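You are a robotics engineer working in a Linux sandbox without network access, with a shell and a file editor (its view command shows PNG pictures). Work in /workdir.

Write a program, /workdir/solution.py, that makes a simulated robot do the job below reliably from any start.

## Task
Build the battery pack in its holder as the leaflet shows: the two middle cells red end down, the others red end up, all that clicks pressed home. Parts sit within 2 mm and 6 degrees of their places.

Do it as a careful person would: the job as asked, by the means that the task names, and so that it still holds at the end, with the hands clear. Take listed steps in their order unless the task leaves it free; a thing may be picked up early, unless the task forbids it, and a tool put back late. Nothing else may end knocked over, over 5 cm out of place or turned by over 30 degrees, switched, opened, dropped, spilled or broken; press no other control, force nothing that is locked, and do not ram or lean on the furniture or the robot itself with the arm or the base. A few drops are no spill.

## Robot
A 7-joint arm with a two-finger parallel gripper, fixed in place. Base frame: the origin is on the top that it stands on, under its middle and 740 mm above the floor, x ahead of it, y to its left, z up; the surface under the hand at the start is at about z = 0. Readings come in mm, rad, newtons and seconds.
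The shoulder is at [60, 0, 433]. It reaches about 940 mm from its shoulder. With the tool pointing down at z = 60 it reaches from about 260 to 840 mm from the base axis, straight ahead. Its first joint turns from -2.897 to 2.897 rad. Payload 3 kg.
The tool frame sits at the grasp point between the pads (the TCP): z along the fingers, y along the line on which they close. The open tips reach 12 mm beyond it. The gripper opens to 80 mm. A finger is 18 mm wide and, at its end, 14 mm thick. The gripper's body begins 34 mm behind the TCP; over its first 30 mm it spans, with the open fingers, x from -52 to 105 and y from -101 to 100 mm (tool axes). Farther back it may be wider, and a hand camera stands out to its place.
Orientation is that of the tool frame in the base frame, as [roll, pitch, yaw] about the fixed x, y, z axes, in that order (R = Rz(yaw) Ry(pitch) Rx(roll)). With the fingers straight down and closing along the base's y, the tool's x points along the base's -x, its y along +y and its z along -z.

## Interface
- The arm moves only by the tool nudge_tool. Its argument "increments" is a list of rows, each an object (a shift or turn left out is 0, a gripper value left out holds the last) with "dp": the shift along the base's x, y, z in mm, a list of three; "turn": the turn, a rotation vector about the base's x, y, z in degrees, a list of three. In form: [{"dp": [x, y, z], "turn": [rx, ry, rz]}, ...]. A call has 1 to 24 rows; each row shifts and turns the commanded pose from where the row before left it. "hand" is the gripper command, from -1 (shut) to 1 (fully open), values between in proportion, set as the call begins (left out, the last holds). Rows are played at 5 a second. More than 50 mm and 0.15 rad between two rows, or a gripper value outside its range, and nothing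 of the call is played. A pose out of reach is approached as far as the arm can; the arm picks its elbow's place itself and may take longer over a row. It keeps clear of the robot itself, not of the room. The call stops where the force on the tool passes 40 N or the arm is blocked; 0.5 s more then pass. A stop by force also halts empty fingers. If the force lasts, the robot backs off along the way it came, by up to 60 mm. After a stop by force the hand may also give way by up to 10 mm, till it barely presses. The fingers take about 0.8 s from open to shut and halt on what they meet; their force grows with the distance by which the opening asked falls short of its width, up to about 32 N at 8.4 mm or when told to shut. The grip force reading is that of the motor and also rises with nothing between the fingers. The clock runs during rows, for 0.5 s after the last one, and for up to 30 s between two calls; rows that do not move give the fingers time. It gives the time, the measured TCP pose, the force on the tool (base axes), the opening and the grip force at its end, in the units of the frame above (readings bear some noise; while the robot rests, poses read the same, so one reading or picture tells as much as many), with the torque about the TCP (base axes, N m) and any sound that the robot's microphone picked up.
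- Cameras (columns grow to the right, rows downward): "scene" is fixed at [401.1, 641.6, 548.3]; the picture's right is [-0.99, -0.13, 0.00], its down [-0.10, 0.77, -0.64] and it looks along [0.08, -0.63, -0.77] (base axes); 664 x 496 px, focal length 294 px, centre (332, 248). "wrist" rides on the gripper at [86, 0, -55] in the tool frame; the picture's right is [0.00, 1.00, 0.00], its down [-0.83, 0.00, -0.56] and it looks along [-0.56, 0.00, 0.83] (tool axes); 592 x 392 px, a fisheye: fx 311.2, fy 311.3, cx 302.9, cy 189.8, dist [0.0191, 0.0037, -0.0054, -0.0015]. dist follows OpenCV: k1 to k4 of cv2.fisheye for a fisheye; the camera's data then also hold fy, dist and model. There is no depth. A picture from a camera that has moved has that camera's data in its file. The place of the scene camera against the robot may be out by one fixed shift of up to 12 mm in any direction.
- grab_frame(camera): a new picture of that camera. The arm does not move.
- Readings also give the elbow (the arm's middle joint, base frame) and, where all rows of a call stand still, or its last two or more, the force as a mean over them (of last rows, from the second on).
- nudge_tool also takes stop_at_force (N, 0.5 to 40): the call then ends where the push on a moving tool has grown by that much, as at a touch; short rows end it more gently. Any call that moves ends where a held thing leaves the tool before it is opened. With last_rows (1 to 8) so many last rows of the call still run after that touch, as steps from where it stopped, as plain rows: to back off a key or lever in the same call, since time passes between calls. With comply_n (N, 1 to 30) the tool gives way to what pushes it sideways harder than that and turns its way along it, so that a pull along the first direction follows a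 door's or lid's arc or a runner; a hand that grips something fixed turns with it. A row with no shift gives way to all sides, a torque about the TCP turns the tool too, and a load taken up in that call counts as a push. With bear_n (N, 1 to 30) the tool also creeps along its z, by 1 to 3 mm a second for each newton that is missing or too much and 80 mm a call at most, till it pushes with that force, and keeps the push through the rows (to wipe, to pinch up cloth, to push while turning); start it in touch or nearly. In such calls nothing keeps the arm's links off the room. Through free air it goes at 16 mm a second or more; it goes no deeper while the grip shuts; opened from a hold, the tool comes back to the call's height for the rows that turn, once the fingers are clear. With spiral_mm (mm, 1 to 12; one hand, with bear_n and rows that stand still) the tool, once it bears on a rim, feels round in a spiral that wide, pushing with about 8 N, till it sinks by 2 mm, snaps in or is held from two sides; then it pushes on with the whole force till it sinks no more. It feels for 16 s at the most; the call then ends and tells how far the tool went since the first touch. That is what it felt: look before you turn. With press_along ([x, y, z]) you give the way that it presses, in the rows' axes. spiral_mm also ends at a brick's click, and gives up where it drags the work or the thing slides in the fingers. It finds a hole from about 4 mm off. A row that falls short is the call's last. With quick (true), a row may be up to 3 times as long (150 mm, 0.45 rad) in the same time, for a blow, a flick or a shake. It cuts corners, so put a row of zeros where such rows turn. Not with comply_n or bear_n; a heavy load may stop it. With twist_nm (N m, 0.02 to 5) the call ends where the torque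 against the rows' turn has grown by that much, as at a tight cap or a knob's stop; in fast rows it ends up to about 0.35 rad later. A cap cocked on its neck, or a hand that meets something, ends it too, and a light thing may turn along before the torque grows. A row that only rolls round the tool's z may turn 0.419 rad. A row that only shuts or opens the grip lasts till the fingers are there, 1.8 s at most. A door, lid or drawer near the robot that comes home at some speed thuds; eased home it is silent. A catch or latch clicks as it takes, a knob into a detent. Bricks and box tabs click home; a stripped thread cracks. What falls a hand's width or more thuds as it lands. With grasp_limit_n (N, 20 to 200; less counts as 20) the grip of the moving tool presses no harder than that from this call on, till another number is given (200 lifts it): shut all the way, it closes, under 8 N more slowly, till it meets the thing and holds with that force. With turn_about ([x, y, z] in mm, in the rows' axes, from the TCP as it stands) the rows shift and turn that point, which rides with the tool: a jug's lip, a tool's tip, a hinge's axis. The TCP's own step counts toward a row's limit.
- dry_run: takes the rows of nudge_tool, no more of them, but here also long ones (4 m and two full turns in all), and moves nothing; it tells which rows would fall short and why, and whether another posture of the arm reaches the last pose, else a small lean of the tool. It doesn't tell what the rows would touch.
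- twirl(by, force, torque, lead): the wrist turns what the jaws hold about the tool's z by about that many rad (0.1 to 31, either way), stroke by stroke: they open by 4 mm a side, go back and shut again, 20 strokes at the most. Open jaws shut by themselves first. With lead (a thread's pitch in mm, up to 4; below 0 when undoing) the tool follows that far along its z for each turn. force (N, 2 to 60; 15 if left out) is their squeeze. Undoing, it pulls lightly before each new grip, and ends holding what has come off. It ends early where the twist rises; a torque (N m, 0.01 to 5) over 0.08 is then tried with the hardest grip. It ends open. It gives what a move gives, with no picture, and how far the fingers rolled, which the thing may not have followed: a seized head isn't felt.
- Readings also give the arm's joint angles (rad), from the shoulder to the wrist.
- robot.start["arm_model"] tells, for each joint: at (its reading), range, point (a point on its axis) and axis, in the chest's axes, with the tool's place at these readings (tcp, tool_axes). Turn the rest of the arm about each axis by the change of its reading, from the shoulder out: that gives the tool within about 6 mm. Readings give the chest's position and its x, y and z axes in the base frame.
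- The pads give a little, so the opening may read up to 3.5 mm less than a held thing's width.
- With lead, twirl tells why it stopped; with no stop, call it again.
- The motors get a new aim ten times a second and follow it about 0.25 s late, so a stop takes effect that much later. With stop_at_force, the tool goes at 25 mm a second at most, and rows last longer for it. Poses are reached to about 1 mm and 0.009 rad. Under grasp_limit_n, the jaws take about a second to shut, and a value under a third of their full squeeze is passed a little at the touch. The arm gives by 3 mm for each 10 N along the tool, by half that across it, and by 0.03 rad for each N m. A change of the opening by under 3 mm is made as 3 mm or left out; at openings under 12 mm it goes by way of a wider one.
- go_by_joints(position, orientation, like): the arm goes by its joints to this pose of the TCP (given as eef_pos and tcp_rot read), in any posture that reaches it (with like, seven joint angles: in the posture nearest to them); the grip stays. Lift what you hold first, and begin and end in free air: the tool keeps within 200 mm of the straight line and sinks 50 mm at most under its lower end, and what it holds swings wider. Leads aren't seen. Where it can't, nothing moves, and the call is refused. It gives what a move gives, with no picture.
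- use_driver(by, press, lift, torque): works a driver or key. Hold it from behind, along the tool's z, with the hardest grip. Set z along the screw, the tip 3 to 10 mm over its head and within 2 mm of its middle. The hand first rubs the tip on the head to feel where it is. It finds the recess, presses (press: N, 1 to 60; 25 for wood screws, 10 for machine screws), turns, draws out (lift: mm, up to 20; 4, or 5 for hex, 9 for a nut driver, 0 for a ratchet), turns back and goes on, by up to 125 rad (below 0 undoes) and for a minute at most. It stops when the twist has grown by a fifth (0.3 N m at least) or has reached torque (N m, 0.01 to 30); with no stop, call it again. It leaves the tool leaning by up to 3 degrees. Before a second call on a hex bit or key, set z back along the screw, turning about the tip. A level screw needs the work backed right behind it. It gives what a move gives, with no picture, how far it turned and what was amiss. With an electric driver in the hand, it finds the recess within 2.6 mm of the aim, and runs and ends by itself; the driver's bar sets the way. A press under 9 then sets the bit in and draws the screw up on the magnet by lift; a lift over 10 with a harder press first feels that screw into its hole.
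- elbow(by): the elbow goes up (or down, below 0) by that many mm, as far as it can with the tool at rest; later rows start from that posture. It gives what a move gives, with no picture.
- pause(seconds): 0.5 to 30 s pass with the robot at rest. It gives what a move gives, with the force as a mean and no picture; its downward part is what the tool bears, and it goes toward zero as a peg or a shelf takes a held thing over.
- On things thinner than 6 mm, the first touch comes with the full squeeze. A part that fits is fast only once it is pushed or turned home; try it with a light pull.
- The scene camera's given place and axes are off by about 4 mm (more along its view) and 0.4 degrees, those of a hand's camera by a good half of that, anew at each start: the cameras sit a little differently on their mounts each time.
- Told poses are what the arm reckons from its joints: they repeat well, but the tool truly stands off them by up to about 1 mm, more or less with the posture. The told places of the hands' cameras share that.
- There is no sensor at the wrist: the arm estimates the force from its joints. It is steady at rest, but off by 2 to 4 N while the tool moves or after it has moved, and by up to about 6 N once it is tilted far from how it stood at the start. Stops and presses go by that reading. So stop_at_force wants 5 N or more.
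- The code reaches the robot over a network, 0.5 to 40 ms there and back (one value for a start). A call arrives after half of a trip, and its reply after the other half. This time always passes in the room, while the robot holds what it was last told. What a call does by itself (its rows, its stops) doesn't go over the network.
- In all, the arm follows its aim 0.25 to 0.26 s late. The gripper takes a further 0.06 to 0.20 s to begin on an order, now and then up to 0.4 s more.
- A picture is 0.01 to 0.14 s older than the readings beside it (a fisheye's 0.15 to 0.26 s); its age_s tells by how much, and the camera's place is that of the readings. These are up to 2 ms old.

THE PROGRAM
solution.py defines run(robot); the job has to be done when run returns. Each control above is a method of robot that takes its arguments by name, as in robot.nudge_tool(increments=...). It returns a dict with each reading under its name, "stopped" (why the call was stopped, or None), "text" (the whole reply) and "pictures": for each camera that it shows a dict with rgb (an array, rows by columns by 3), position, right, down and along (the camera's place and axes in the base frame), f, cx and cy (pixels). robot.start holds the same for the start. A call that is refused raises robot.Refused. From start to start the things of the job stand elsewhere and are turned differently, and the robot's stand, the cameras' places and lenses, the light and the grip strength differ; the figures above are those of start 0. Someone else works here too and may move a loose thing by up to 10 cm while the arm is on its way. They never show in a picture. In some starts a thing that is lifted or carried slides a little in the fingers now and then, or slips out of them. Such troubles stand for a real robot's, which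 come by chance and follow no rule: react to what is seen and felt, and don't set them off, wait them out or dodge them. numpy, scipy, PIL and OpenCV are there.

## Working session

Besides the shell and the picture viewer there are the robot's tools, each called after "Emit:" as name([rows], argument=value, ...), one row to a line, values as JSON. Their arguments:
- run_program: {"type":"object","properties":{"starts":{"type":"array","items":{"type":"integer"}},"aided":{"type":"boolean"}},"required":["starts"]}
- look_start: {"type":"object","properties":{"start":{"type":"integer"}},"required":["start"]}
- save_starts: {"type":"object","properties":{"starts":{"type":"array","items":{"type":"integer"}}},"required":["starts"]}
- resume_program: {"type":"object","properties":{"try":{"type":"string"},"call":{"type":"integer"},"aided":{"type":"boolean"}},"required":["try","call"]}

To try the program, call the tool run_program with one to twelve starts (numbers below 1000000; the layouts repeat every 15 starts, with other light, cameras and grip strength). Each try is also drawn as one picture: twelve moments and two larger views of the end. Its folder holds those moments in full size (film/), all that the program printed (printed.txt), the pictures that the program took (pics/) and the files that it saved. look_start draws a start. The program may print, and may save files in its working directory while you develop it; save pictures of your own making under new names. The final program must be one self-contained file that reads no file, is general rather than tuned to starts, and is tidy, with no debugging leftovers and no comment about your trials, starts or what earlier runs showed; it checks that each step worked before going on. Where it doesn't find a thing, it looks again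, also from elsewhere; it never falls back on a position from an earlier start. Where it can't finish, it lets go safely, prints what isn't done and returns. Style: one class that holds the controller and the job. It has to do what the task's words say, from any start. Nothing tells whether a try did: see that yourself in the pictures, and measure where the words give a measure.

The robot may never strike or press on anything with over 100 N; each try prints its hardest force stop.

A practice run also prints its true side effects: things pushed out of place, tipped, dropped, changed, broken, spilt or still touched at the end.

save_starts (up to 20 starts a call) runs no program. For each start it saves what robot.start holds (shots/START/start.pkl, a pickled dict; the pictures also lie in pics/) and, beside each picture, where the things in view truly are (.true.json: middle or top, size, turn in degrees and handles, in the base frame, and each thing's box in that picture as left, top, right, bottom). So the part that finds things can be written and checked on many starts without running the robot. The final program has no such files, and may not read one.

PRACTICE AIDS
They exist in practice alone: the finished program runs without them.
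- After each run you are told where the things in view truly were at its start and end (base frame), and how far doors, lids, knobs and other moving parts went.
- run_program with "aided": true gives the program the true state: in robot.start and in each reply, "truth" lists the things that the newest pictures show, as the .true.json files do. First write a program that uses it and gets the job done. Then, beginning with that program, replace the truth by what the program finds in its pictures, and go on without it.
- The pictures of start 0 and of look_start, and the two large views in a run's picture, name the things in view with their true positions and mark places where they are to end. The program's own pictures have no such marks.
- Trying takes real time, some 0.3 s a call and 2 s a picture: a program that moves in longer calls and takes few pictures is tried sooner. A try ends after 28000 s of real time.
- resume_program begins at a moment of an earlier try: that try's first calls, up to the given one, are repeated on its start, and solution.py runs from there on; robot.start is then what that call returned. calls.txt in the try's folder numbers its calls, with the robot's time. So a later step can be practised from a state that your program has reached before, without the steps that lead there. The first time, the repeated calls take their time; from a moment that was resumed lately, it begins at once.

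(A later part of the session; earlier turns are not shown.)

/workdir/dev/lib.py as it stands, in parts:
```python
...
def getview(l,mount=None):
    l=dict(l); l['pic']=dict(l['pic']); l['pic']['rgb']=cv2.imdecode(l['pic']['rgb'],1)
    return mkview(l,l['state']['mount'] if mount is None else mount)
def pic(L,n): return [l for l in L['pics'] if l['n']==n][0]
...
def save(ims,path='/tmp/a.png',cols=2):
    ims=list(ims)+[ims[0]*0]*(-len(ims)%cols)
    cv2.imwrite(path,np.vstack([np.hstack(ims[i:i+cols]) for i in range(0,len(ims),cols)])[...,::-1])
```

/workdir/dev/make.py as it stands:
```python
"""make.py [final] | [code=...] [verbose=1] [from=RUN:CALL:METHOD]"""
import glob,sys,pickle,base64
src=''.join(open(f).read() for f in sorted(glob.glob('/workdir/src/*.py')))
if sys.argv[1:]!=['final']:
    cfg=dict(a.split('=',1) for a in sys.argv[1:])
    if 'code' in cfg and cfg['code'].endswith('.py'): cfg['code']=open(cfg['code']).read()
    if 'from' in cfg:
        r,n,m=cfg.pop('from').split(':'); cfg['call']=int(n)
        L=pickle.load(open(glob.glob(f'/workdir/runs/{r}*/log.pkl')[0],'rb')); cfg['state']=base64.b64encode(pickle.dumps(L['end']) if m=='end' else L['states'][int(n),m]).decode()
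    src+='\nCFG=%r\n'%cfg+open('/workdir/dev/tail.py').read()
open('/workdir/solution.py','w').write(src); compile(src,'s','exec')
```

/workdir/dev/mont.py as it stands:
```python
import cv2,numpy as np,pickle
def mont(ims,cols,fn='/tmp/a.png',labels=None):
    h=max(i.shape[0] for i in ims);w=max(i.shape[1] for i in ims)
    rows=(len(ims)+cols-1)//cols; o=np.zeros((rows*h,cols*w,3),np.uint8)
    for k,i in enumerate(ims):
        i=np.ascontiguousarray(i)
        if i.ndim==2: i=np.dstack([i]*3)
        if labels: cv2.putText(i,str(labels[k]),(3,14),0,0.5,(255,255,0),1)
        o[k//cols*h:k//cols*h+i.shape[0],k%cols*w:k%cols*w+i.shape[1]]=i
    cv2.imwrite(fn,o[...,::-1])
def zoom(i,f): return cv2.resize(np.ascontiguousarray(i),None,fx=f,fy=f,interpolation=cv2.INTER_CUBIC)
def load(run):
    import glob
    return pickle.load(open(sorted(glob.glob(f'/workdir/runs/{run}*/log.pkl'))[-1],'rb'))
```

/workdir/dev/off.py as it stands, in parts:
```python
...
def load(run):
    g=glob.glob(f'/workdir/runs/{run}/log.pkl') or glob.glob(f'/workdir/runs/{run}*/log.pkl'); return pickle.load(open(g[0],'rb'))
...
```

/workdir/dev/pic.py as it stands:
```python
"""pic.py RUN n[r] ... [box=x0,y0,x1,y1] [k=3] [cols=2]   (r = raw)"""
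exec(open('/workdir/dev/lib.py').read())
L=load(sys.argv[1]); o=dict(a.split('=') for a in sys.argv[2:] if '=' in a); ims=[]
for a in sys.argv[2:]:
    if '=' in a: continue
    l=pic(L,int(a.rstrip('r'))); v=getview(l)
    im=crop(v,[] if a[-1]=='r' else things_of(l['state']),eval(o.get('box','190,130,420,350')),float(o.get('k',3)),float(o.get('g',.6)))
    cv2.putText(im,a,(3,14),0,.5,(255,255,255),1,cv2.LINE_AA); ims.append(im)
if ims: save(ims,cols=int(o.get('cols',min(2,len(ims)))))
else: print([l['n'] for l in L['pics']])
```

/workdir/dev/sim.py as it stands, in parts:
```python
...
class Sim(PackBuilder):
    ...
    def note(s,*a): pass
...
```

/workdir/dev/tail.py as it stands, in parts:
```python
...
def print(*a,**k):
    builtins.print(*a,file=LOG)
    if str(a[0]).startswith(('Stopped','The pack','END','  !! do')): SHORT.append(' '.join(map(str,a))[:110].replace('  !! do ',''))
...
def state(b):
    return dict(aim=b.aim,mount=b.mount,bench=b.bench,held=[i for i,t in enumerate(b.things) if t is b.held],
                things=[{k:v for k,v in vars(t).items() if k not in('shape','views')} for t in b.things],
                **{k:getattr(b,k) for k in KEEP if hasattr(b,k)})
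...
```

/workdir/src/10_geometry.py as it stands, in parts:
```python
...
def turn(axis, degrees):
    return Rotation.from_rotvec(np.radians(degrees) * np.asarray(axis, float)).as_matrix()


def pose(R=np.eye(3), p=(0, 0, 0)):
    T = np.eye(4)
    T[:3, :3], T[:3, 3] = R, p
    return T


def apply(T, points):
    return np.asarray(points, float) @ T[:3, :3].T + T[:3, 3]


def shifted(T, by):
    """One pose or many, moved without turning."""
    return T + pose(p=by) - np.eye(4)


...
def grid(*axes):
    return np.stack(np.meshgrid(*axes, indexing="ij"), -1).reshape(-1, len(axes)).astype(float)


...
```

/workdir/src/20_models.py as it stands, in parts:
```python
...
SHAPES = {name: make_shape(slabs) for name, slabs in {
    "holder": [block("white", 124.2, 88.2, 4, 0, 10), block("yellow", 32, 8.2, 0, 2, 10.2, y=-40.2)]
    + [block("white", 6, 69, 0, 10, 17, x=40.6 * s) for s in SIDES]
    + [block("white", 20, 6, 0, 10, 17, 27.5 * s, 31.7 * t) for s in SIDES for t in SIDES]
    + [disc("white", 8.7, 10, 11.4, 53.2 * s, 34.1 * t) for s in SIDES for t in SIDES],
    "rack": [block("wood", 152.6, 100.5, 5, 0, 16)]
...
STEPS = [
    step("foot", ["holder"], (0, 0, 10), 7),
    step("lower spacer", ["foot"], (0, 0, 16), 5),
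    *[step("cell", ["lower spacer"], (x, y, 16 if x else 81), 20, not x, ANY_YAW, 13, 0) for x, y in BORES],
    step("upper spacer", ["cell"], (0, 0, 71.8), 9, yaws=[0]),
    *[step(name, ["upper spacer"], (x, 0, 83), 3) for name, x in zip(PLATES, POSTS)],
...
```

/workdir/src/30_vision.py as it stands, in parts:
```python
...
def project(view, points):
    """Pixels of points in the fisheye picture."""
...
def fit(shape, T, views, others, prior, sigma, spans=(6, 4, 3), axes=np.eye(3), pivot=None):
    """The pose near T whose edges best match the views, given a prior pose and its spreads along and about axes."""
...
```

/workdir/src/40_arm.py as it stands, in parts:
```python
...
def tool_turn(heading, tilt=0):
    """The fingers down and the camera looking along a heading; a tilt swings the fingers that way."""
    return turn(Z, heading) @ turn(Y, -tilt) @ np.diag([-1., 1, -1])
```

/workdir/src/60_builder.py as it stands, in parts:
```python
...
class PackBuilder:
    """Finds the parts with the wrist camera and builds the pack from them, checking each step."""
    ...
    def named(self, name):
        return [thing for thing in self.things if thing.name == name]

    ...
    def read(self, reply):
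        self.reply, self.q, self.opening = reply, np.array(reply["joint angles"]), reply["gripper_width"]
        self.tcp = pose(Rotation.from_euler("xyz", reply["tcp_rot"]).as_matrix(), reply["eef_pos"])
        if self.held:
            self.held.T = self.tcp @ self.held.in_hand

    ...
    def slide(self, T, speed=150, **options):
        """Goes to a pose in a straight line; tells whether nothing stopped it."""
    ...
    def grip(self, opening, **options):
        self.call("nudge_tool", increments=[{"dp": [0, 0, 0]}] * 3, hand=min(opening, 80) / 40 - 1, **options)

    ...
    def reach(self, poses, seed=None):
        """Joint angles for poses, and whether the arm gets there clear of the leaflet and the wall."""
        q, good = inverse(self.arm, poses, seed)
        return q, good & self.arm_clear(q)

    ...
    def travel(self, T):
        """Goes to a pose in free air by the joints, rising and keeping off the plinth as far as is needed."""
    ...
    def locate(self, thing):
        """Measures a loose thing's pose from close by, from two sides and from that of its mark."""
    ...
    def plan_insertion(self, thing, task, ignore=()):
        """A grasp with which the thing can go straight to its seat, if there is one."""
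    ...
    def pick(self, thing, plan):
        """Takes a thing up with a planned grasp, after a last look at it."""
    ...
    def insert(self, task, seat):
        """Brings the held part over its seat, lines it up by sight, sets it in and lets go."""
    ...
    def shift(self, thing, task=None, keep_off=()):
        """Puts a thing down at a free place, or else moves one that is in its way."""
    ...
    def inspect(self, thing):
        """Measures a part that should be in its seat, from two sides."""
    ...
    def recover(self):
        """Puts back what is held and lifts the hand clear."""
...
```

```bash
cd /workdir; awk '/=== do 13/,0' runs/020_start2/log.txt | cut -c1-200 | head -70
```

```text
=== do 13 fuse call 764 t 1066
  locate@764 fuse c=[ 595.5 -211.8    3. ] up=[1. 0. 0.] yaw 129.2 truth d=[-0.5  0.2  0. ] yaw 159.0 tilt 90 
  plan_insertion@770 w 19 gap 6 tcp(part) [13.  -0.  16.3] tilt 30 cam -30 -> [ 574. -105.   92.] up [ 0. -0.  1.] 
  pick@770 w 17.7 off [ 0.4  0.1 -0.1] [ 0.1 -0.1  0.3] 
    hold@784 still 0.81 [0.3 0.4 0.2] [ 0.2  0.  -0.2] | slid 0.86 [-0.5 -0.1  0.8] [ 0.6  0.  -0.4] | true [-0.2  0.3  0.1] 
    base [0.2 1.1 0.2] -0.1
    hold@787 still 0.85 [-0.  -0.5 -0. ] [ 0.2  0.  -0.2] | slid 0.80 [ 0.4  0.1 -0.2] [ 0.3  0.9 -0.1] | true [-0.4 -0.2  0.3] 
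    base [-0.1  1.   0.2] -0.1
    sunk@789 [-0.1  0.7  7. ] F [ 1.3 -0.5  0.9]
    spiral@790 [-1.7  1.6  5.6] F [1.9 0.7 6.4]
    hold@794 still 0.83 [-0.  -0.3  0. ] [ 0.1  0.  -0.2] | slid 0.90 [-1.3 -0.1  1.2] [ 0.2  0.3 -0.1] | true [-0.3  0.3 -0.4] 
    base [-0.8  1.1  0.2] -0.5
    hold@797 still 0.90 [-0.   0.2  0. ] [ 0. -0.  0.] | slid 0.89 [-0.7  0.1  0.7] [0.  0.2 0. ] | true [-1.1  0.8 -0.1] 
    base [-0.8  1.2  0.3] -0.5
    sunk@799 [-0.9 -0.4  6.4] F [ 0.4 -1.7  1.8]
    spiral@800 [ 0.9 -1.3  5.8] F [ 2.8 -3.2  5.5]
    hold@804 still 0.81 [-0.  -0.2  0. ] [ 0.   0.  -0.1] | slid 0.85 [-0.4 -0.2  0.5] [ 0.1  0.6 -0.1] | true [-0.5  0.3 -0.4] 
    base [0.3 0.8 0.2] -0.1
    hold@807 still 0.86 [0.  0.2 0. ] [ 0. -0. -0.] | slid 0.88 [-0.7  0.1  0.7] [ 0.1  0.5 -0. ] | true [-0.6  0.6  0.3] 
    base [0.4 0.6 0.3] -0.1
    sunk@809 [-0.1 -0.   6.7] F [ 1.2 -0.8  0.5]
    spiral@810 [ 1.9 -0.1  5.5] F [ 4.3 -1.2  4.5]
  !! insert the fuse would not go in
  !! do the fuse would not go in
    hold@816 still 0.86 [-0.2 -0.  -0.1] [-0.1  0.   0.1] | slid 0.85 [-0.5  0.   0. ] [-0.1 -0.9  0.2] | true [-0.4  0.1 -0. ] 
=== do 13 fuse call 821 t 1193
  locate@821 fuse c=[ 595.1 -211.8    2.2] up=[ 1. -0.  0.] yaw -127.7 truth d=[-0.9  0.2 -0.8] yaw 159.0 tilt 90 
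  plan_insertion@828 w 19 gap 6 tcp(part) [13.9 -0.  16.7] tilt 30 cam -30 -> [ 574. -105.   92.] up [ 0. -0.  1.] 
  pick@828 w 17.7 off [-0.1  0.1 -0.4] [0.2 0.1 0.1] 
    hold@842 still 0.88 [-0.2 -0.2 -0.1] [ 0.  -0.  -0.1] | slid 0.90 [-1.1 -0.1  0.7] [ 0.1  0.2 -0.1] | true [-0.7  0.5 -0.4] 
    base [1.7 0.9 0.1] -0.1
    hold@845 still 0.87 [-0.   0.2 -0. ] [-0.  -0.   0.1] | slid 0.86 [-0.9  0.1  0.6] [-0.1 -0.5  0.1] | true [-0.3  0.8 -0.1] 
    base [1.5 0.9 0.5] -0.2
    sunk@847 [-0.4 -0.4  5.7] F [ 2.6 -0.1  1.7]
    spiral@848 [ 0.4 -2.3  4.3] F [ 2.4 -3.6  3.3]
    hold@852 still 0.89 [0. 0. 0.] [ 0. -0. -0.] | slid 0.91 [-0.8 -0.   0.6] [ 0.  -0.5 -0. ] | true [-0.4  0.8 -0.3] 
    base [ 1.1 -0.5  0.2] 1.2
    hold@855 still 0.85 [-0.  -0.1 -0. ] [-0. -0.  0.] | slid 0.87 [-0.7 -0.1  0.5] [-0.  -0.5  0. ] | true [-0.3  0.5 -0.6] 
    base [ 1.1 -0.3  0.3] 1.2
    sunk@857 [-0.2 -0.2  5.6] F [ 1.2 -0.2  1.5]
    spiral@858 [-2.5 -1.1  4.7] F [ 1.7 -1.4  5.6]
    hold@862 still 0.88 [ 0. -0.  0.] [ 0.1 -0.  -0.1] | slid 0.89 [-0.8  0.   0.6] [ 0.1 -0.2 -0.1] | true [ 0.8  1.  -0.3] 
    base [-0.8 -0.3  0.1] 1.5
    hold@865 still 0.88 [-0.   0.1 -0. ] [ 0. -0. -0.] | slid 0.88 [-0.4  0.   0.3] [ 0.  -0.1 -0. ] | true [-0.4  0.7 -0.6] 
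    base [-0.6 -0.4  0.3] 1.5
    sunk@867 [-0.9 -0.1  5.8] F [ 0.9 -1.6  1. ]
    spiral@868 [-0.9 -2.6  5. ] F [ 1.1 -2.9  6.7]
  !! insert the fuse would not go in
  !! do the fuse would not go in
    hold@874 still 0.86 [-0.1  0.  -0.1] [-0.1  0.   0.1] | slid 0.87 [ 0.2 -0.  -0.1] [-0.1  1.6  0.2] | true [ 0.8 -0.2 -0.8] 
=== do 13 fuse call 879 t 1320
  locate@879 fuse c=[ 594.8 -212.7    2.3] up=[ 1. -0.  0.] yaw -132.2 truth d=[-0.2  0.3 -0.7] yaw 159.0 tilt 90 
  plan_insertion@886 w 19 gap 6 tcp(part) [13.8 -0.  16.7] tilt 30 cam -30 -> [ 574. -105.   92.] up [ 0. -0.  1.] 
  pick@886 w 17.7 off [-0.2  0.   0.1] [0.  0.  0.2] 
    hold@900 still 0.83 [ 0.2 -0.3  0.1] [-0.3  0.   0.4] | slid 0.88 [-0.6  0.1  0.9] [-0.7  0.6  0.5] | true [ 0.2  0.3 -0.5] 
    base [-1.  -2.1  0.2] 2.2
    hold@903 still 0.87 [-0.  -0.1 -0. ] [-0.1 -0.   0.1] | slid 0.87 [-0.7  0.   0.6] [-0.3  0.5  0.2] | true [ 0.   0.9 -1. ] 
    base [-1.  -1.7  0.3] 2.2
    sunk@905 [-0.6  0.4  5.9] F [ 2.  -1.4  0.9]
    spiral@906 [-2.5 -1.1  5.2] F [ 0.3 -2.6  7. ]
    hold@910 still 0.85 [0. 0. 0.] [-0.1  0.   0.1] | slid 0.85 [-0.1  0.1  0.3] [-0.3  1.1  0.2] | true [0.5 0.8 0. ] 
    base [-1.6 -1.9  0.2] 2.9
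    hold@913 still 0.90 [-0.1 -0.1 -0. ] [-0.1 -0.   0.1] | slid 0.90 [-1.   0.1  0.8] [-0.2  0.3  0.1] | true [ 0.   1.3 -0.7] 
    base [-1.5 -1.8  0.3] 3.0
    sunk@915 [-0.5  0.3  6.2] F [ 0.8 -0.8  0.6]
    spiral@916 [-2.  -0.7  5. ] F [-0.2 -1.3  5.2]
    hold@920 still 0.84 [0.1 0.1 0. ] [-0.  0.  0.] | slid 0.84 [0.3 0.1 0. ] [-0.1  1.3  0.1] | true [-0.3  0.7 -0.3] 
    base [-1.3 -1.6  0.2] 2.9
    hold@923 still 0.90 [-0.1 -0.  -0.1] [-0.1 -0.   0.1] | slid 0.90 [-0.7  0.1  0.5] [-0.2  0.1  0.1] | true [-0.1  0.8 -0.5] 
    base [-1.4 -1.7  0.3] 2.9
```

```bash
cd /workdir; timeout 100 python dev/pic.py 020_start2 784r 787r 845r 855r box=240,150,380,290 k=4.5; cp /tmp/a.png /tmp/a1.png; timeout 100 python dev/pic.py 023_start19 709r 712r 746r 750r box=210,110,400,280 k=3.5 2>&1 | tail -3; timeout 50 python dev/pic.py 023_start19 | cut -c1-1500
```

```text
    l=pic(L,int(a.rstrip('r'))); v=getview(l)
  File "<string>", line 26, in pic
IndexError: list index out of range
[4, 7, 10, 13, 17, 21, 25, 29, 33, 37, 42, 46, 49, 52, 55, 58, 61, 65, 69, 72, 76, 86, 89, 96, 99, 102, 105, 109, 118, 121, 128, 131, 134, 137, 143, 154, 162, 165, 171, 182, 192, 195, 199, 207, 210, 217, 220, 223, 226, 233, 245, 252, 255, 262, 274, 284, 287, 291, 301, 304, 311, 314, 317, 320, 324, 334, 337, 344, 347, 350, 353, 357, 367, 370, 377, 380, 384, 387, 392, 403, 406, 413, 416, 420, 425, 429, 440, 443, 450, 453, 457, 461, 466, 476, 480, 483, 486, 489, 493, 497, 507, 510, 517, 520, 523, 527, 532, 542, 545, 553, 556, 560, 566, 573, 583, 590, 593, 597, 606, 609, 616, 619, 623, 626, 630, 641, 649, 652, 656, 665, 668, 675, 678, 681, 684, 688, 699, 702, 709, 712, 716, 720, 726, 736, 739, 747, 750, 753, 756, 760, 770, 773, 780, 783, 792, 797, 800, 803, 806, 814, 825, 834, 837, 840, 842, 844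, 848, 858, 861, 870, 873, 876, 881, 887, 897, 900, 909, 912, 921, 924, 931, 934, 937, 941, 948, 960, 967, 970, 974, 983, 986, 993, 996, 1005, 1008, 1011, 1014, 1023, 1026, 1030, 1038, 1041, 1048, 1051, 1060, 1063, 1066, 1069, 1078, 1081, 1085, 1093, 1096, 1103, 1106, 1113, 1116, 1123, 1131, 1134, 1138, 1146, 1149, 1156, 1159, 1166, 1169, 1176, 1184, 1187, 1191, 1199, 1202, 1209, 1212, 1219, 1222, 1229, 1238, 1241, 1245, 1248, 1252, 1255, 1258, 1261, 1265, 1268, 1272, 1280, 1283, 1290, 1293, 1300, 1303, 1310, 1313, 1322, 1325, 1328, 1331, 1340, 1343, 1347, 1355, 1358, 1365, 1368, 1375, 1378, 1385, 1393, 1396, 1400, 1408, 1411, 1418, 1421, 1428, 1431, 1438, 1446, 1449, 1453, 1461, 1464, 147
```

View /tmp/a1.png

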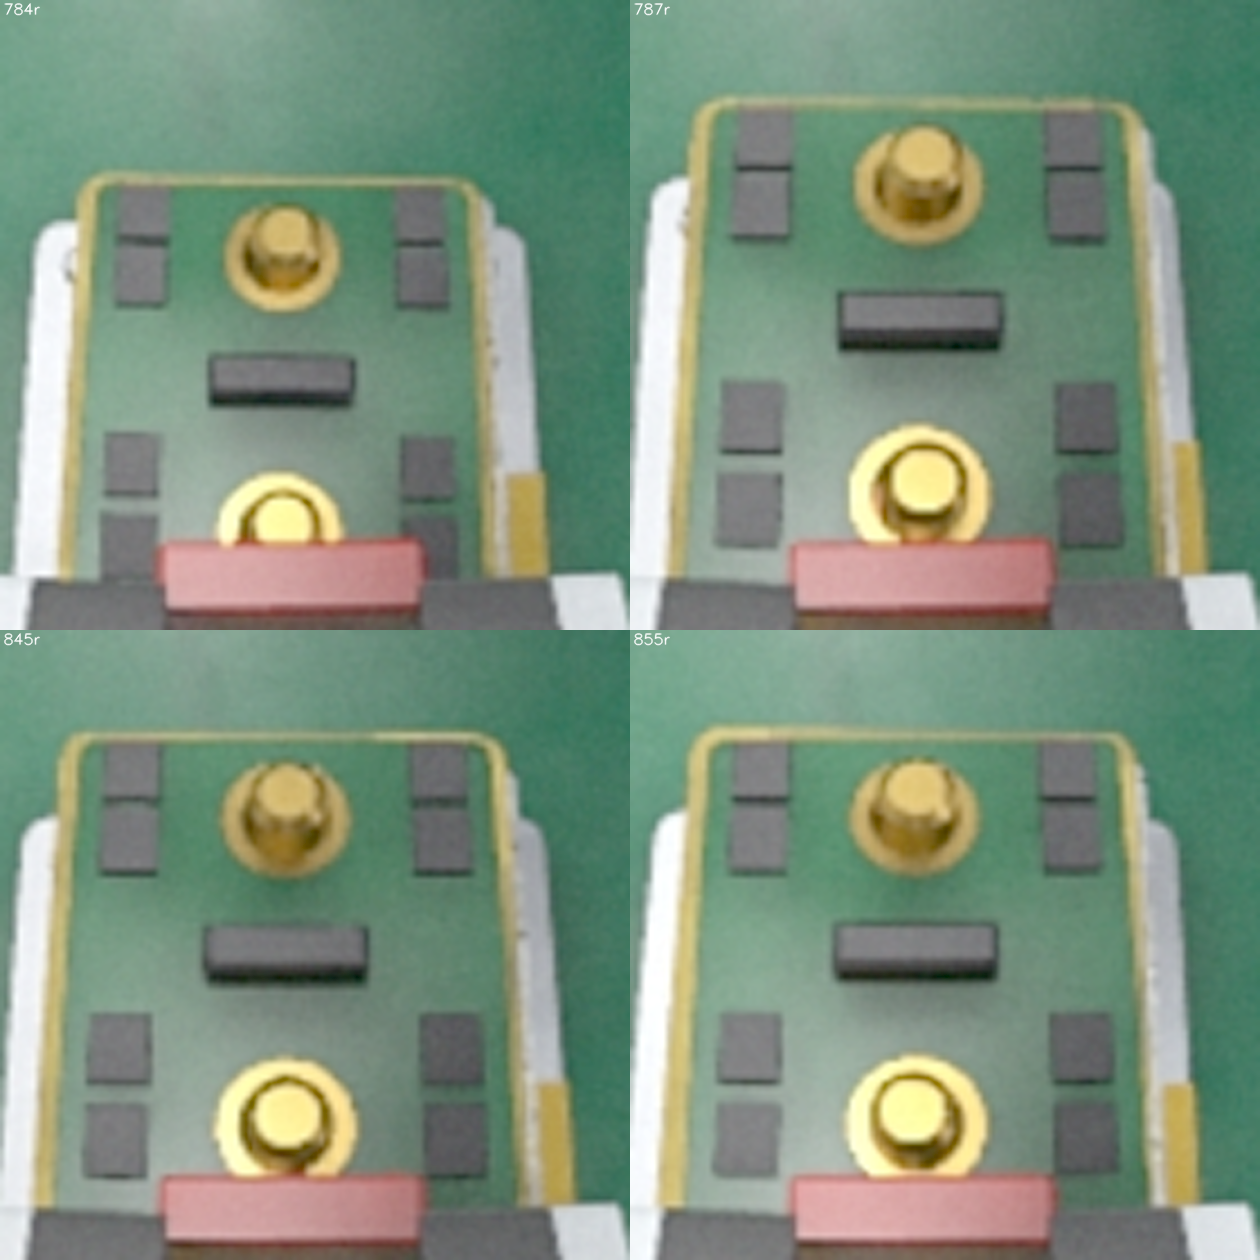

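```bash
cd /workdir; timeout 100 python dev/pic.py 023_start19 709r 712r 684r 688r box=240,130,370,250 k=5 g=.5; cp /tmp/a.png /tmp/a1.png; timeout 50 python dev/pic.py 020_start2 | tr ',' '\n' | awk '$1>760 && $1<835' | tr '\n' ' '; timeout 100 python dev/pic.py 020_start2 767r 770r 774r 774 box=265,155,345,235 k=7 g=.7
```

```text
 761  764  767  770  774  784  787  794  797  804  807  816  825  828  832 
```

View /tmp/a1.png

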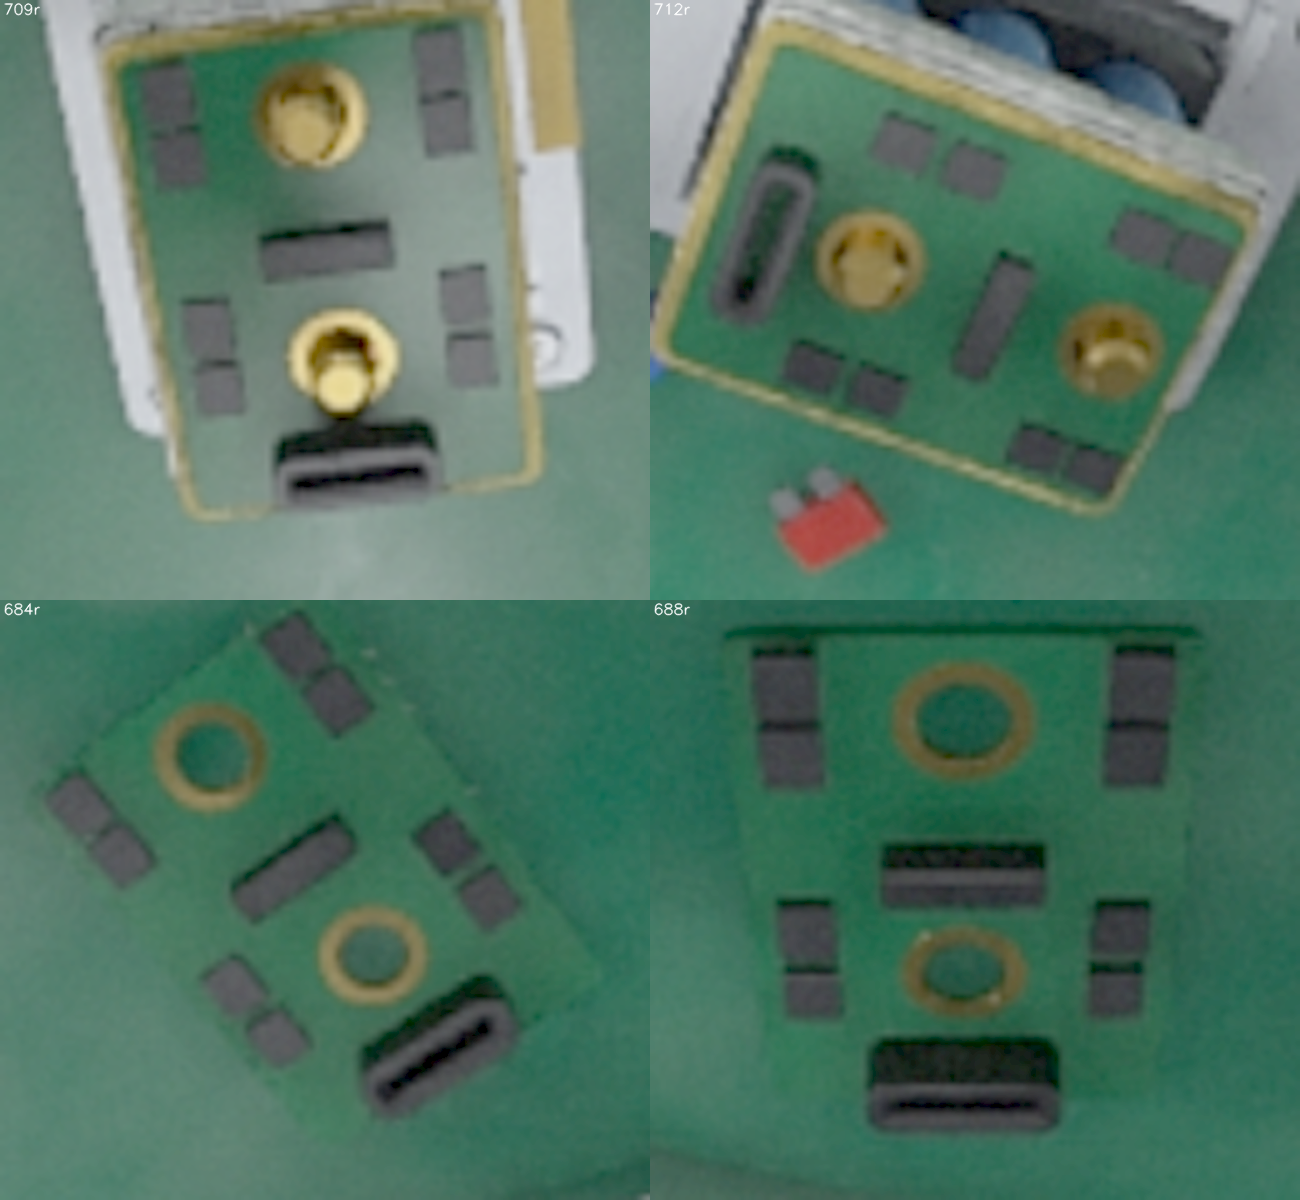

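View /tmp/a.png

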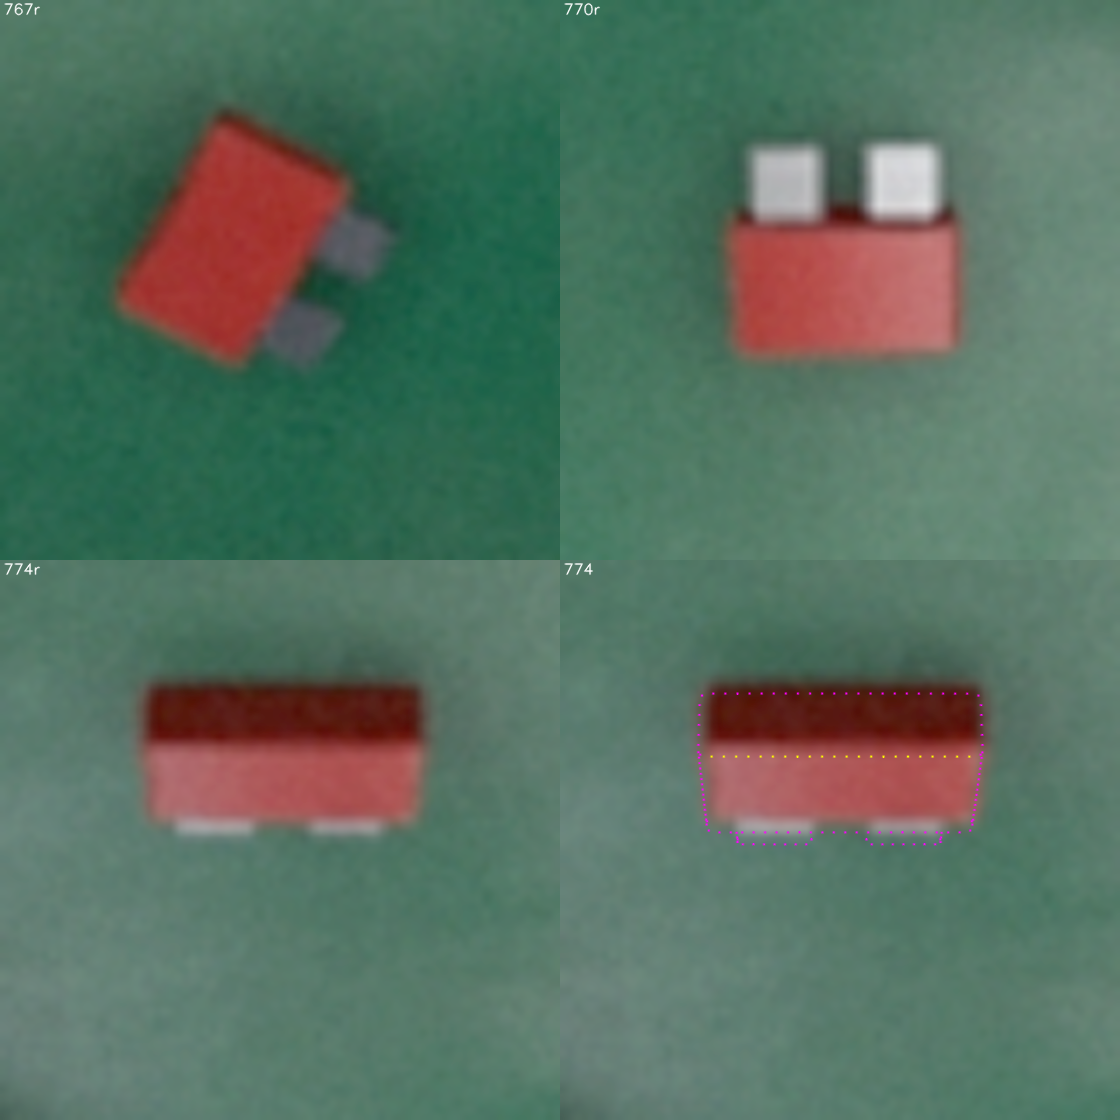

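```bash
cd /workdir; cat > /tmp/t.py <<'E'
import pickle
L=pickle.load(open('/workdir/runs/020_start2/log.pkl','rb'))
prev=None
for n,name,k,r in L['calls']:
    if 'spiral_mm' in k and n>760:
        print(n,round(r['time_s']-prev['time_s'],1),r['stopped'],'|',[l for l in r['text'].split('\n') if l.split(':')[0] not in r][:3])
    if name!='grab_frame': prev=r
for n,name,k,r in L['calls']:
    if n in(789,790): print(r['text'])
print([t for t in L['pics'][-1]['truth'] if 'fuse' in t['name'] or 'board' in t['name']])
E
timeout 100 python /tmp/t.py | cut -c1-420; cat runs/023_start19/printed.txt | tail -5 | cut -c1-600
```

```text
790 17.2 None | []
800 17.2 None | []
810 16.9 None | []
848 16.9 None | []
858 17.2 None | []
868 17.1 None | []
906 17.0 None | []
916 16.9 None | []
926 17.0 None | []
990 17.1 None | []
1000 17.0 None | []
1010 17.0 None | []
1048 16.9 None | []
1058 16.9 None | []
1068 16.9 None | []
1106 16.9 None | []
1116 17.1 None | []
1126 16.9 None | []
1190 17.2 None | []
1200 17.0 None | []
1210 17.0 None | []
time_s: 1104.6
eef_pos: [587.6, -106.7, 115.0]
tcp_rot: [-3.141, -1.047, 3.133]
ft_force: [1.3, -0.5, 0.9]
wrist_torque: [-0.2, 0.38, -0.1]
gripper_width: 17.7
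gripper_force: 33.0
joint angles: [-0.127, 1.176, -0.031, 1.094, -0.105, 1.909, -0.126]
elbow: [379.8, -44.1, 477.8]
joints allow a turn about the tool's z of: [2.443, -3.84]
chest position: [0.1, 0.0, 433.0]
chest axes: [[1.0, 0.0, 0.0001], [0.0, 1.0, 0.0], [-0.0001, 0.0, 1.0]]
stopped in row 7: the force on the tool changed by as much as was asked; the commanded pose now lies on the row's line, as far along as the tool got
time_s: 1121.8
eef_pos: [589.2, -107.6, 113.6]
tcp_rot: [3.138, -1.054, 3.126]
ft_force: [1.9, 0.7, 6.4]
mean force: [2.18, -1.11, 6.0]
wrist_torque: [-0.21, 0.54, -0.17]
gripper_width: 17.7
gripper_force: 33.3
joint angles: [-0.129, 1.197, -0.035, 1.059, -0.096, 1.93, -0.124]
elbow: [380.9, -44.0, 470.9]
joints allow a turn about the tool's z of: [2.443, -3.84]
the tool went since the first touch: [1.7, -0.9, -0.8]
chest position: [0.0, 0.0, 433.0]
chest axes: [[1.0, 0.0, 0.0002], [0.0, 1.0, 0.0], [-0.0002, 0.0, 1.0]]
[{'name': 'protection board', 'centre': [549.0, -105.0, 94.0], 'size': [62.0, 44.0, 10.0], 'yaw': -178.0, 'tilt': 0, 'foot_top_z': [89.0, 99.0]}, {'name': 'red fuse', 'centre': [592.0, -215.0, 3.0], 'size': [5.0, 19.0, 18.0], 'yaw': 161.0, 'tilt': 90, 'foot_top_z': [0.0, 5.0]}]
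solution.py:1539: RuntimeWarning: invalid value encountered in arccos
  P=t.T@r.G; s='w %.0f gap %.0f tcp(part) %s tilt %.0f cam %+.0f'%(r.width,r.gap,r.G[:3,3].round(1),np.degrees(np.arccos(-P[2,2])),np.degrees(np.arcsin(P[2,0])))
The pack is built. | Stopped, as the cap would not go in. Not done: cap. | END calls 1596 real 6356 wait 6060 sim 2456
```

```bash
cd /workdir; cat > /tmp/t.py <<'E'
exec(open('/workdir/dev/lib.py').read())
L=load('020_start2')
for l in L['pics']:
    if 780<l['n']<930:
        print(l['n'],[(t['name'][:3],t['centre'],t['yaw'],t['tilt'],t['foot_top_z']) for t in l['truth'] if 'fuse' in t['name'] or 'board' in t['name']])
L=load('023_start19'); ims=[]
sh=SHAPES['board']
for n in (681,684,688,709,712,736):
    l=pic(L,n); v=getview(l); S=l['state']
    T=[t['T'] for t in S['things'] if t['name']=='board'][0]
    T=fit(sh,T,[v],[],T,[3,3,1,1,1,3],(10,5,3,2))
    # ortho at socket top
    g=grid(np.arange(-14,14,.07),np.arange(-32,-17,.07))[:,::-1]
    P=apply(T,np.c_[g,np.full(len(g),9.6)]); px=project(v,P).reshape(400,-1,2).astype('f')
    im=cv2.remap(v.rgb,px,None,cv2.INTER_CUBIC); im=np.clip(im/np.percentile(im,90)*200,0,255).astype('uint8')
    for x in range(-32,-17): cv2.line(im,(int((x+32)/.07),0),(int((x+32)/.07),8 if x%5 else 16),(255,255,0))
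    for y in range(-14,14): cv2.line(im,(0,int((y+14)/.07)),(8 if y%5 else 16,int((y+14)/.07)),(255,255,0))
    ims.append(im)
save(ims,cols=6)
E
timeout 100 python /tmp/t.py
```

```text
784 [('pro', [550.0, -106.0, 94.0], 180.0, 0, [89.0, 99.0]), ('red', [573.0, -105.0, 132.0], 1.0, 0, [122.0, 141.0])]
787 [('pro', [550.0, -106.0, 94.0], 180.0, 0, [89.0, 99.0]), ('red', [573.0, -106.0, 113.0], 0.0, 0, [104.0, 122.0])]
794 [('pro', [550.0, -106.0, 94.0], 180.0, 0, [89.0, 99.0]), ('red', [574.0, -105.0, 132.0], 0.0, 0, [122.0, 141.0])]
797 [('pro', [550.0, -106.0, 94.0], 180.0, 0, [89.0, 99.0]), ('red', [575.0, -105.0, 113.0], -1.0, 0, [104.0, 122.0])]
804 [('pro', [549.0, -105.0, 94.0], 180.0, 0, [89.0, 99.0]), ('red', [574.0, -105.0, 132.0], 0.0, 0, [122.0, 141.0])]
807 [('pro', [549.0, -105.0, 94.0], 180.0, 0, [89.0, 99.0]), ('red', [573.0, -105.0, 113.0], 0.0, 0, [104.0, 122.0])]
816 [('pro', [548.0, -105.0, 94.0], 180.0, 0, [89.0, 99.0]), ('red', [596.0, -212.0, 33.0], 125.0, 90, [30.0, 36.0])]
825 [('pro', [548.0, -105.0, 94.0], 180.0, 0, [89.0, 99.0]), ('red', [596.0, -212.0, 3.0], 159.0, 90, [0.0, 5.0])]
828 [('pro', [548.0, -105.0, 94.0], 180.0, 0, [89.0, 99.0]), ('red', [596.0, -212.0, 3.0], 159.0, 90, [0.0, 5.0])]
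832 [('pro', [548.0, -105.0, 94.0], 180.0, 0, [89.0, 99.0]), ('red', [596.0, -212.0, 3.0], 159.0, 90, [0.0, 5.0])]
842 [('pro', [548.0, -105.0, 94.0], 180.0, 0, [89.0, 99.0]), ('red', [574.0, -104.0, 132.0], 0.0, 1, [123.0, 142.0])]
845 [('pro', [548.0, -105.0, 94.0], 180.0, 0, [89.0, 99.0]), ('red', [572.0, -105.0, 114.0], 0.0, 1, [105.0, 123.0])]
852 [('pro', [548.0, -105.0, 94.0], -179.0, 0, [89.0, 99.0]), ('red', [574.0, -104.0, 132.0], 0.0, 1, [123.0, 142.0])]
855 [('pro', [548.0, -105.0, 94.0], -179.0, 0, [89.0, 99.0]), ('red', [573.0, -104.0, 114.0], 1.0, 1, [105.0, 123.0])]
862 [('pro', [550.0, -105.0, 94.0], -178.0, 0, [89.0, 99.0]), ('red', [573.0, -104.0, 133.0], 0.0, 1, [123.0, 142.0])]
865 [('pro', [550.0, -105.0, 94.0], -178.0, 0, [89.0, 99.0]), ('red', [575.0, -104.0, 113.0], 1.0, 1, [104.0, 123.0])]
874 [('pro', [551.0, -104.0, 94.0], -177.0, 0, [89.0, 99.0]), ('red', [596.0, -213.0, 32.0], 163.0, 89, [29.0, 35.0])]
883 [('pro', [551.0, -104.0, 94.0], -177.0, 0, [89.0, 99.0]), ('red', [595.0, -213.0, 3.0], 159.0, 90, [0.0, 5.0])]
886 [('pro', [551.0, -104.0, 94.0], -177.0, 0, [89.0, 99.0]), ('red', [595.0, -213.0, 3.0], 159.0, 90, [0.0, 5.0])]
890 [('pro', [551.0, -104.0, 94.0], -177.0, 0, [89.0, 99.0]), ('red', [595.0, -213.0, 3.0], 159.0, 90, [0.0, 5.0])]
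900 [('pro', [551.0, -104.0, 94.0], -177.0, 0, [89.0, 99.0]), ('red', [574.0, -104.0, 133.0], 0.0, 0, [124.0, 142.0])]
903 [('pro', [551.0, -104.0, 94.0], -177.0, 0, [89.0, 99.0]), ('red', [575.0, -102.0, 114.0], 2.0, 0, [105.0, 123.0])]
910 [('pro', [551.0, -104.0, 94.0], -177.0, 0, [89.0, 99.0]), ('red', [573.0, -104.0, 133.0], 0.0, 1, [123.0, 142.0])]
913 [('pro', [551.0, -104.0, 94.0], -177.0, 0, [89.0, 99.0]), ('red', [575.0, -102.0, 114.0], 3.0, 1, [104.0, 123.0])]
920 [('pro', [551.0, -104.0, 94.0], -177.0, 0, [89.0, 99.0]), ('red', [574.0, -104.0, 132.0], 0.0, 1, [123.0, 141.0])]
923 [('pro', [551.0, -104.0, 94.0], -177.0, 0, [89.0, 99.0]), ('red', [575.0, -102.0, 114.0], 3.0, 1, [105.0, 123.0])]
```

View /tmp/a.png

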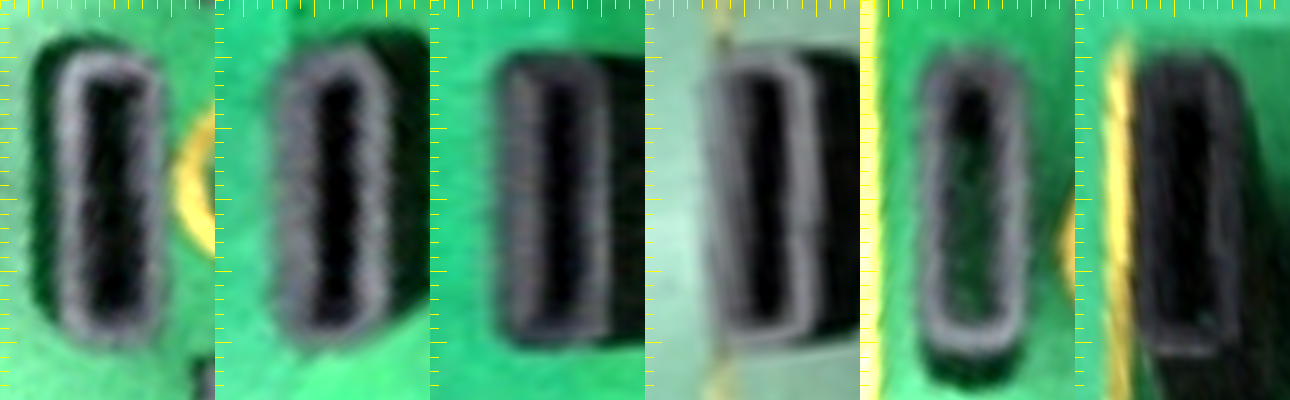

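```bash
cd /workdir; for s in 19 17 27; do echo "--- $s"; grep -n -E "=== do 1[3-7]|heard|sunk|spiral|pressed" runs/023_start$s/log.txt | awk '/=== do 14/,0' | cut -c1-170 | head -32; done
```

```text
--- 19
169:=== do 14 indicator call 713 t 967
177:    sunk@741 [-0.9  0.5  1.9] F [ 0.1 -0.1  2.4]
186:    sunk@775 [-1.4  0.7  1.8] F [-0.4  1.3  1. ]
188:      787 nudge_tool {'stop_at_force': 28} [545.2 195.3 116.8] F [0.  0.5 1.7] w 0.0 stopped in row 17: the force on the tool heard: snap
189:    pressed@787 [-1.2  0.3  0.9] F [0.  0.5 1.7]
190:=== do 15 sleeve call 789 t 1075
203:    sunk@865 [-0.3  0.8  0.9] F [ 1.2 -1.   2.1]
205:=== do 16 lid call 873 t 1200
213:    sunk@902 [-0.3 -0.3  3. ] F [-0.8 -0.2  3.3]
214:    spiral@903 [-1.3 -0.7  2.7] F [-4.3 -2.1  8.3]
219:    sunk@914 [-0.9 -0.7  3.3] F [-0.5  0.1  2. ]
220:      915 nudge_tool {'bear_n': 10, 'spiral_mm': 3, 'press_along': [0, 0, -1]} [552.6 197.4 115.5] F [-0.8 -1.6  2.8] w 55.4 stopped in row 3: it sank and bears agai 
221:    spiral@915 [-1.5 -1.7  2.5] F [-0.8 -1.6  2.8]
226:    sunk@926 [-0.9 -0.7  1.9] F [1.5 1.1 2.8]
228:=== do 17 cap call 934 t 1290
241:    sunk@988 [-0.9 -0.5  2.2] F [ 1.  -0.5  2. ]
243:      1000 nudge_tool {'stop_at_force': 28} [550.6 196.4 138.8] F [-0.4  1.3  2.5] w 0.0 stopped in row 15: the force on the tool heard: snap, snap
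244:    pressed@1000 [-1.  -0.8  2. ] F [-0.4  1.3  2.5]
247:    pressed@1018 [-0.8 -0.2  2.1] F [ 0.8 -0.9  1.2]
255:    sunk@1043 [ 0.5 -0.5  1.6] F [ 1.6 -0.5 -3.3]
257:    pressed@1055 [-0.8 -0.3  2.2] F [0.9 0.7 1.9]
260:    pressed@1073 [-0.9 -0.7  1.9] F [ 1.  -0.2  3.6]
268:    sunk@1098 [ 0.6 -0.1  7.1] F [ 0.5  0.7 -3.2]
269:    spiral@1099 [-1.5 -0.6  4.7] F [0.7 1.2 2.9]
274:    sunk@1108 [0.  0.1 6.8] F [ 1.3  0.3 -3.9]
275:    spiral@1109 [-0.4 -1.4  4.2] F [ 0.4 -2.1  3.2]
280:    sunk@1118 [ 0.9 -0.   6.5] F [ 1.1  0.8 -5.3]
281:    spiral@1119 [3.8 1.4 5.6] F [1.4 3.2 3.5]
285:=== do 17 cap call 1128 t 1600
293:    sunk@1151 [-0.1 -0.9  8.7] F [ 1.6 -0.1 -3.9]
294:    spiral@1152 [-1.7 -4.7  5. ] F [-0.6 -1.4  3.5]
299:    sunk@1161 [ 0.3 -0.2  5.4] F [ 0.9 -0.9 -4.2]
--- 17
203:=== do 14 indicator call 860 t 1207
211:    sunk@887 [-0.5  0.8  1.6] F [-0.4  0.4  1.8]
213:      899 nudge_tool {'stop_at_force': 28} [ 545.9 -105.   117.2] F [-0.1  0.4  4.1] w 0.0 stopped in row 16: the force on the tool heard: snap
214:    pressed@899 [-1.5  0.5  0.2] F [-0.1  0.4  4.1]
215:=== do 15 sleeve call 901 t 1265
228:    sunk@980 [-0.7  0.7  1.1] F [0.8 1.3 2.6]
230:=== do 16 lid call 988 t 1396
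238:    sunk@1015 [-0.8  0.9  2.9] F [0.3 1.4 1.2]
239:    spiral@1016 [ 1.  -0.2  2.4] F [ 0.1 -4.  10.2]
244:    sunk@1027 [-0.4  0.6  3. ] F [-0.8 -0.7  1. ]
245:    spiral@1028 [-2.6  1.4  2.6] F [-3.3  4.5  8.5]
250:    sunk@1039 [-0.1  0.6  3. ] F [-0.2 -1.5  1.9]
251:      1040 nudge_tool {'bear_n': 10, 'spiral_mm': 3, 'press_along': [0, 0, -1]} [ 552.5 -102.9  116.1] F [-0.7 -2.9  1.3] w 55.2 stopped in row 3: it sank and bears a
252:    spiral@1040 [-0.2 -1.2  2.3] F [-0.7 -2.9  1.3]
257:=== do 16 lid call 1046 t 1501
265:    sunk@1071 [ 0.1 -0.1 18.4] F [0.  1.4 2.1]
266:    spiral@1072 [-1.3  0.2 17.1] F [1.  2.4 6.5]
271:    sunk@1083 [-0.5  1.1 18.4] F [-0.4  0.1  2.1]
272:    spiral@1084 [-0.3  0.  17.8] F [1.8 1.  7. ]
277:    sunk@1095 [-1.8 -0.8  5.5] F [2.8 1.6 2.7]
278:    spiral@1096 [-0.2  1.9  4.9] F [4.8 2.5 5.9]
282:=== do 16 lid call 1107 t 1619
290:    sunk@1133 [-1.4  0.1  5.7] F [ 1.4 -0.2  2.9]
291:    spiral@1134 [-1.8  0.4  4.6] F [3.1 1.8 6.6]
296:    sunk@1145 [-0.1 -0.1  1.9] F [-0.2  0.8  2.4]
298:=== do 17 cap call 1153 t 1694
306:    sunk@1179 [-0.8 -0.4  3.2] F [-0.7  0.2  2.7]
307:    spiral@1180 [-0.8 -2.9  1.4] F [-1.7 -1.8  7.1]
309:      1192 nudge_tool {'stop_at_force': 28} [ 551.4 -104.2  139.4] F [1.7 0.6 2.7] w 0.0 stopped in row 17: the force on the tool heard: snap, snap
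310:    pressed@1192 [-1.4 -0.3  1.5] F [1.7 0.6 2.7]
313:    pressed@1210 [-0.6 -0.2  1.6] F [ 1.8 -0.1  2.5]
321:    sunk@1235 [-0.3  0.2  4.6] F [0.7 0.  1. ]
--- 27
188:=== do 14 indicator call 818 t 1122
196:    sunk@842 [-0.9 -0.3  1.7] F [-1.4  2.2  4.3]
198:      854 nudge_tool {'stop_at_force': 28} [ 525.7 -248.6  117.5] F [-0.9  2.6  3.5] w 0.0 stopped in row 18: the force on the tool heard: snap
199:    pressed@854 [-2.9 -0.8  0.3] F [-0.9  2.6  3.5]
200:=== do 15 sleeve call 856 t 1177
214:    sunk@945 [-0.6 -0.3  0.6] F [-2.4  2.1  3. ]
216:=== do 16 lid call 953 t 1335
224:    sunk@980 [-0.4  0.3  3.2] F [-0.9  1.4  2.8]
225:    spiral@981 [-2.1 -0.2  2.7] F [-5.4  3.9 10.5]
230:    sunk@992 [-0.5 -0.   3.8] F [-2.8  3.8  3.2]
231:    spiral@993 [ 0.2 -1.7  3.3] F [-6.6  0.3  7.6]
236:    sunk@1004 [-0.9  0.1  3.4] F [-1.7  2.4  3.6]
237:    spiral@1005 [ 0.2 -0.9  3. ] F [-6.4  0.   8.7]
241:=== do 16 lid call 1016 t 1457
249:    sunk@1043 [-0.5 -0.2  3.7] F [-1.7  1.3  4.2]
250:    spiral@1044 [ 1.1 -0.9  3.1] F [-2.1  1.4  9.8]
255:    sunk@1055 [-0.3 -0.   3.4] F [-1.9  0.8  2.2]
256:    spiral@1056 [-0.3 -2.   3.1] F [-6.3  1.9 10.6]
261:    sunk@1067 [-0.9 -0.3  3.6] F [-2.5  0.4  4.3]
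262:    spiral@1068 [-2.3 -0.   3.2] F [-1.5  7.3  8.8]
266:=== do 16 lid call 1079 t 1579
274:    sunk@1107 [-0.6 -0.3  3.3] F [0.7 0.1 0.4]
275:    spiral@1108 [-1.9 -2.4  2.9] F [-8.9  0.7 12.7]
280:    sunk@1119 [ 0.1 -0.7  3.1] F [-4.   1.7  2.2]
281:    spiral@1120 [-2.4 -1.1  3.1] F [-6.2  5.  10.6]
286:    sunk@1131 [-0.2 -0.5  3.4] F [-0.7  2.   1.2]
287:    spiral@1132 [ 1.  -1.1  2.8] F [-2.8 -1.2  9.5]
292:=== do 16 lid call 1172 t 1737
300:    sunk@1201 [-1.5  0.5  3.1] F [-2.6  1.4  2.8]
301:    spiral@1202 [-2.7 -0.9  2.8] F [-6.   3.5 10. ]
306:    sunk@1213 [-1.   0.3  3.5] F [-2.   1.5  3.8]
307:    spiral@1214 [-2.8  0.8  3.3] F [-3.7  5.8 10.1]
```

```bash
cd /workdir; cat > dev/x1.py <<'E'
def probe(b,goal,limit,low,stepmm=1.):
    out=[]
    for i in range(26):
        b.slide(shifted(b.aim,-Z*stepmm),10)
        F=np.array(b.reply['ft_force']); z=b.tcp[2,3]-goal[2,3]
        out.append('%.1f/%.0f%s'%(z,F[2],'*' if 'heard' in b.reply['text'] else ''))
        if F[2]>limit or z<low or b.reply['stopped']: break
    print('    probe',' '.join(out),'xy',(b.tcp-goal)[:2,3].round(1),'F',F)
def sink(b,task,goal,probe=probe):
    b.slide(shifted(goal,-Z*3),6,stop_at_force=8); b.note('sunk',goal)
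    if task.name=='fuse': probe(b,goal,22,-2)
    if task.name=='fuse' and b.tcp[2,3]-goal[2,3]>4: return False
    if task.name=='fuse': b.slide(shifted(b.tcp,Z*0),10)
    return True
PackBuilder.sink=sink
def push(b,thing,top,opening,yaw,probe=probe):
    P=b.holder.T@pose(tool_turn(yaw),np.r_[top[:2],top[2]+12.3])
    alt=P@pose(turn(Z,180)); q,ok=b.reach(np.array([P,alt])); P=[P,alt][np.argmin(abs(q[:,6]-b.q[6])+100*~ok)]
    b.grip(opening); b.travel(shifted(P,Z*30)); b.slide(shifted(P,Z*8),25,stop_at_force=7); b.slide(shifted(P,-Z*3),6,stop_at_force=6)
    print('  push',thing.name); probe(b,P,31,-6,1.2)
    b.slide(shifted(P,Z*35),60); b.grip(50)
for k,top,opening in ((13,(-24.4,0,110.4),0),(14,(5.6,0,104.8),0),(15,(5,0,94),42),(16,(0,0,115),20),(17,(0,0,125.7),0)):
    task=STEPS[k]; thing=b.named(task.name)[0]
    for attempt in range(4):
        try:
            b.locate(thing); plan=b.plan_insertion(thing,task)
            if not plan: b.shift(thing,task); continue
            b.pick(thing,plan); b.insert(task,plan.place); break
        except RuntimeError as e:
            b.recover()
            if 'would not' in str(e): raise
    b.inspect(thing)
    b.states[b.robot.n,'push']=pickle.dumps(state(b)); print('STATE',b.robot.n)
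    push(b,thing,top,opening,0); b.inspect(thing); thing.loose=False
E
python dev/make.py code=dev/x1.py from=023_start19:713:do
```

```text
(no output)
```

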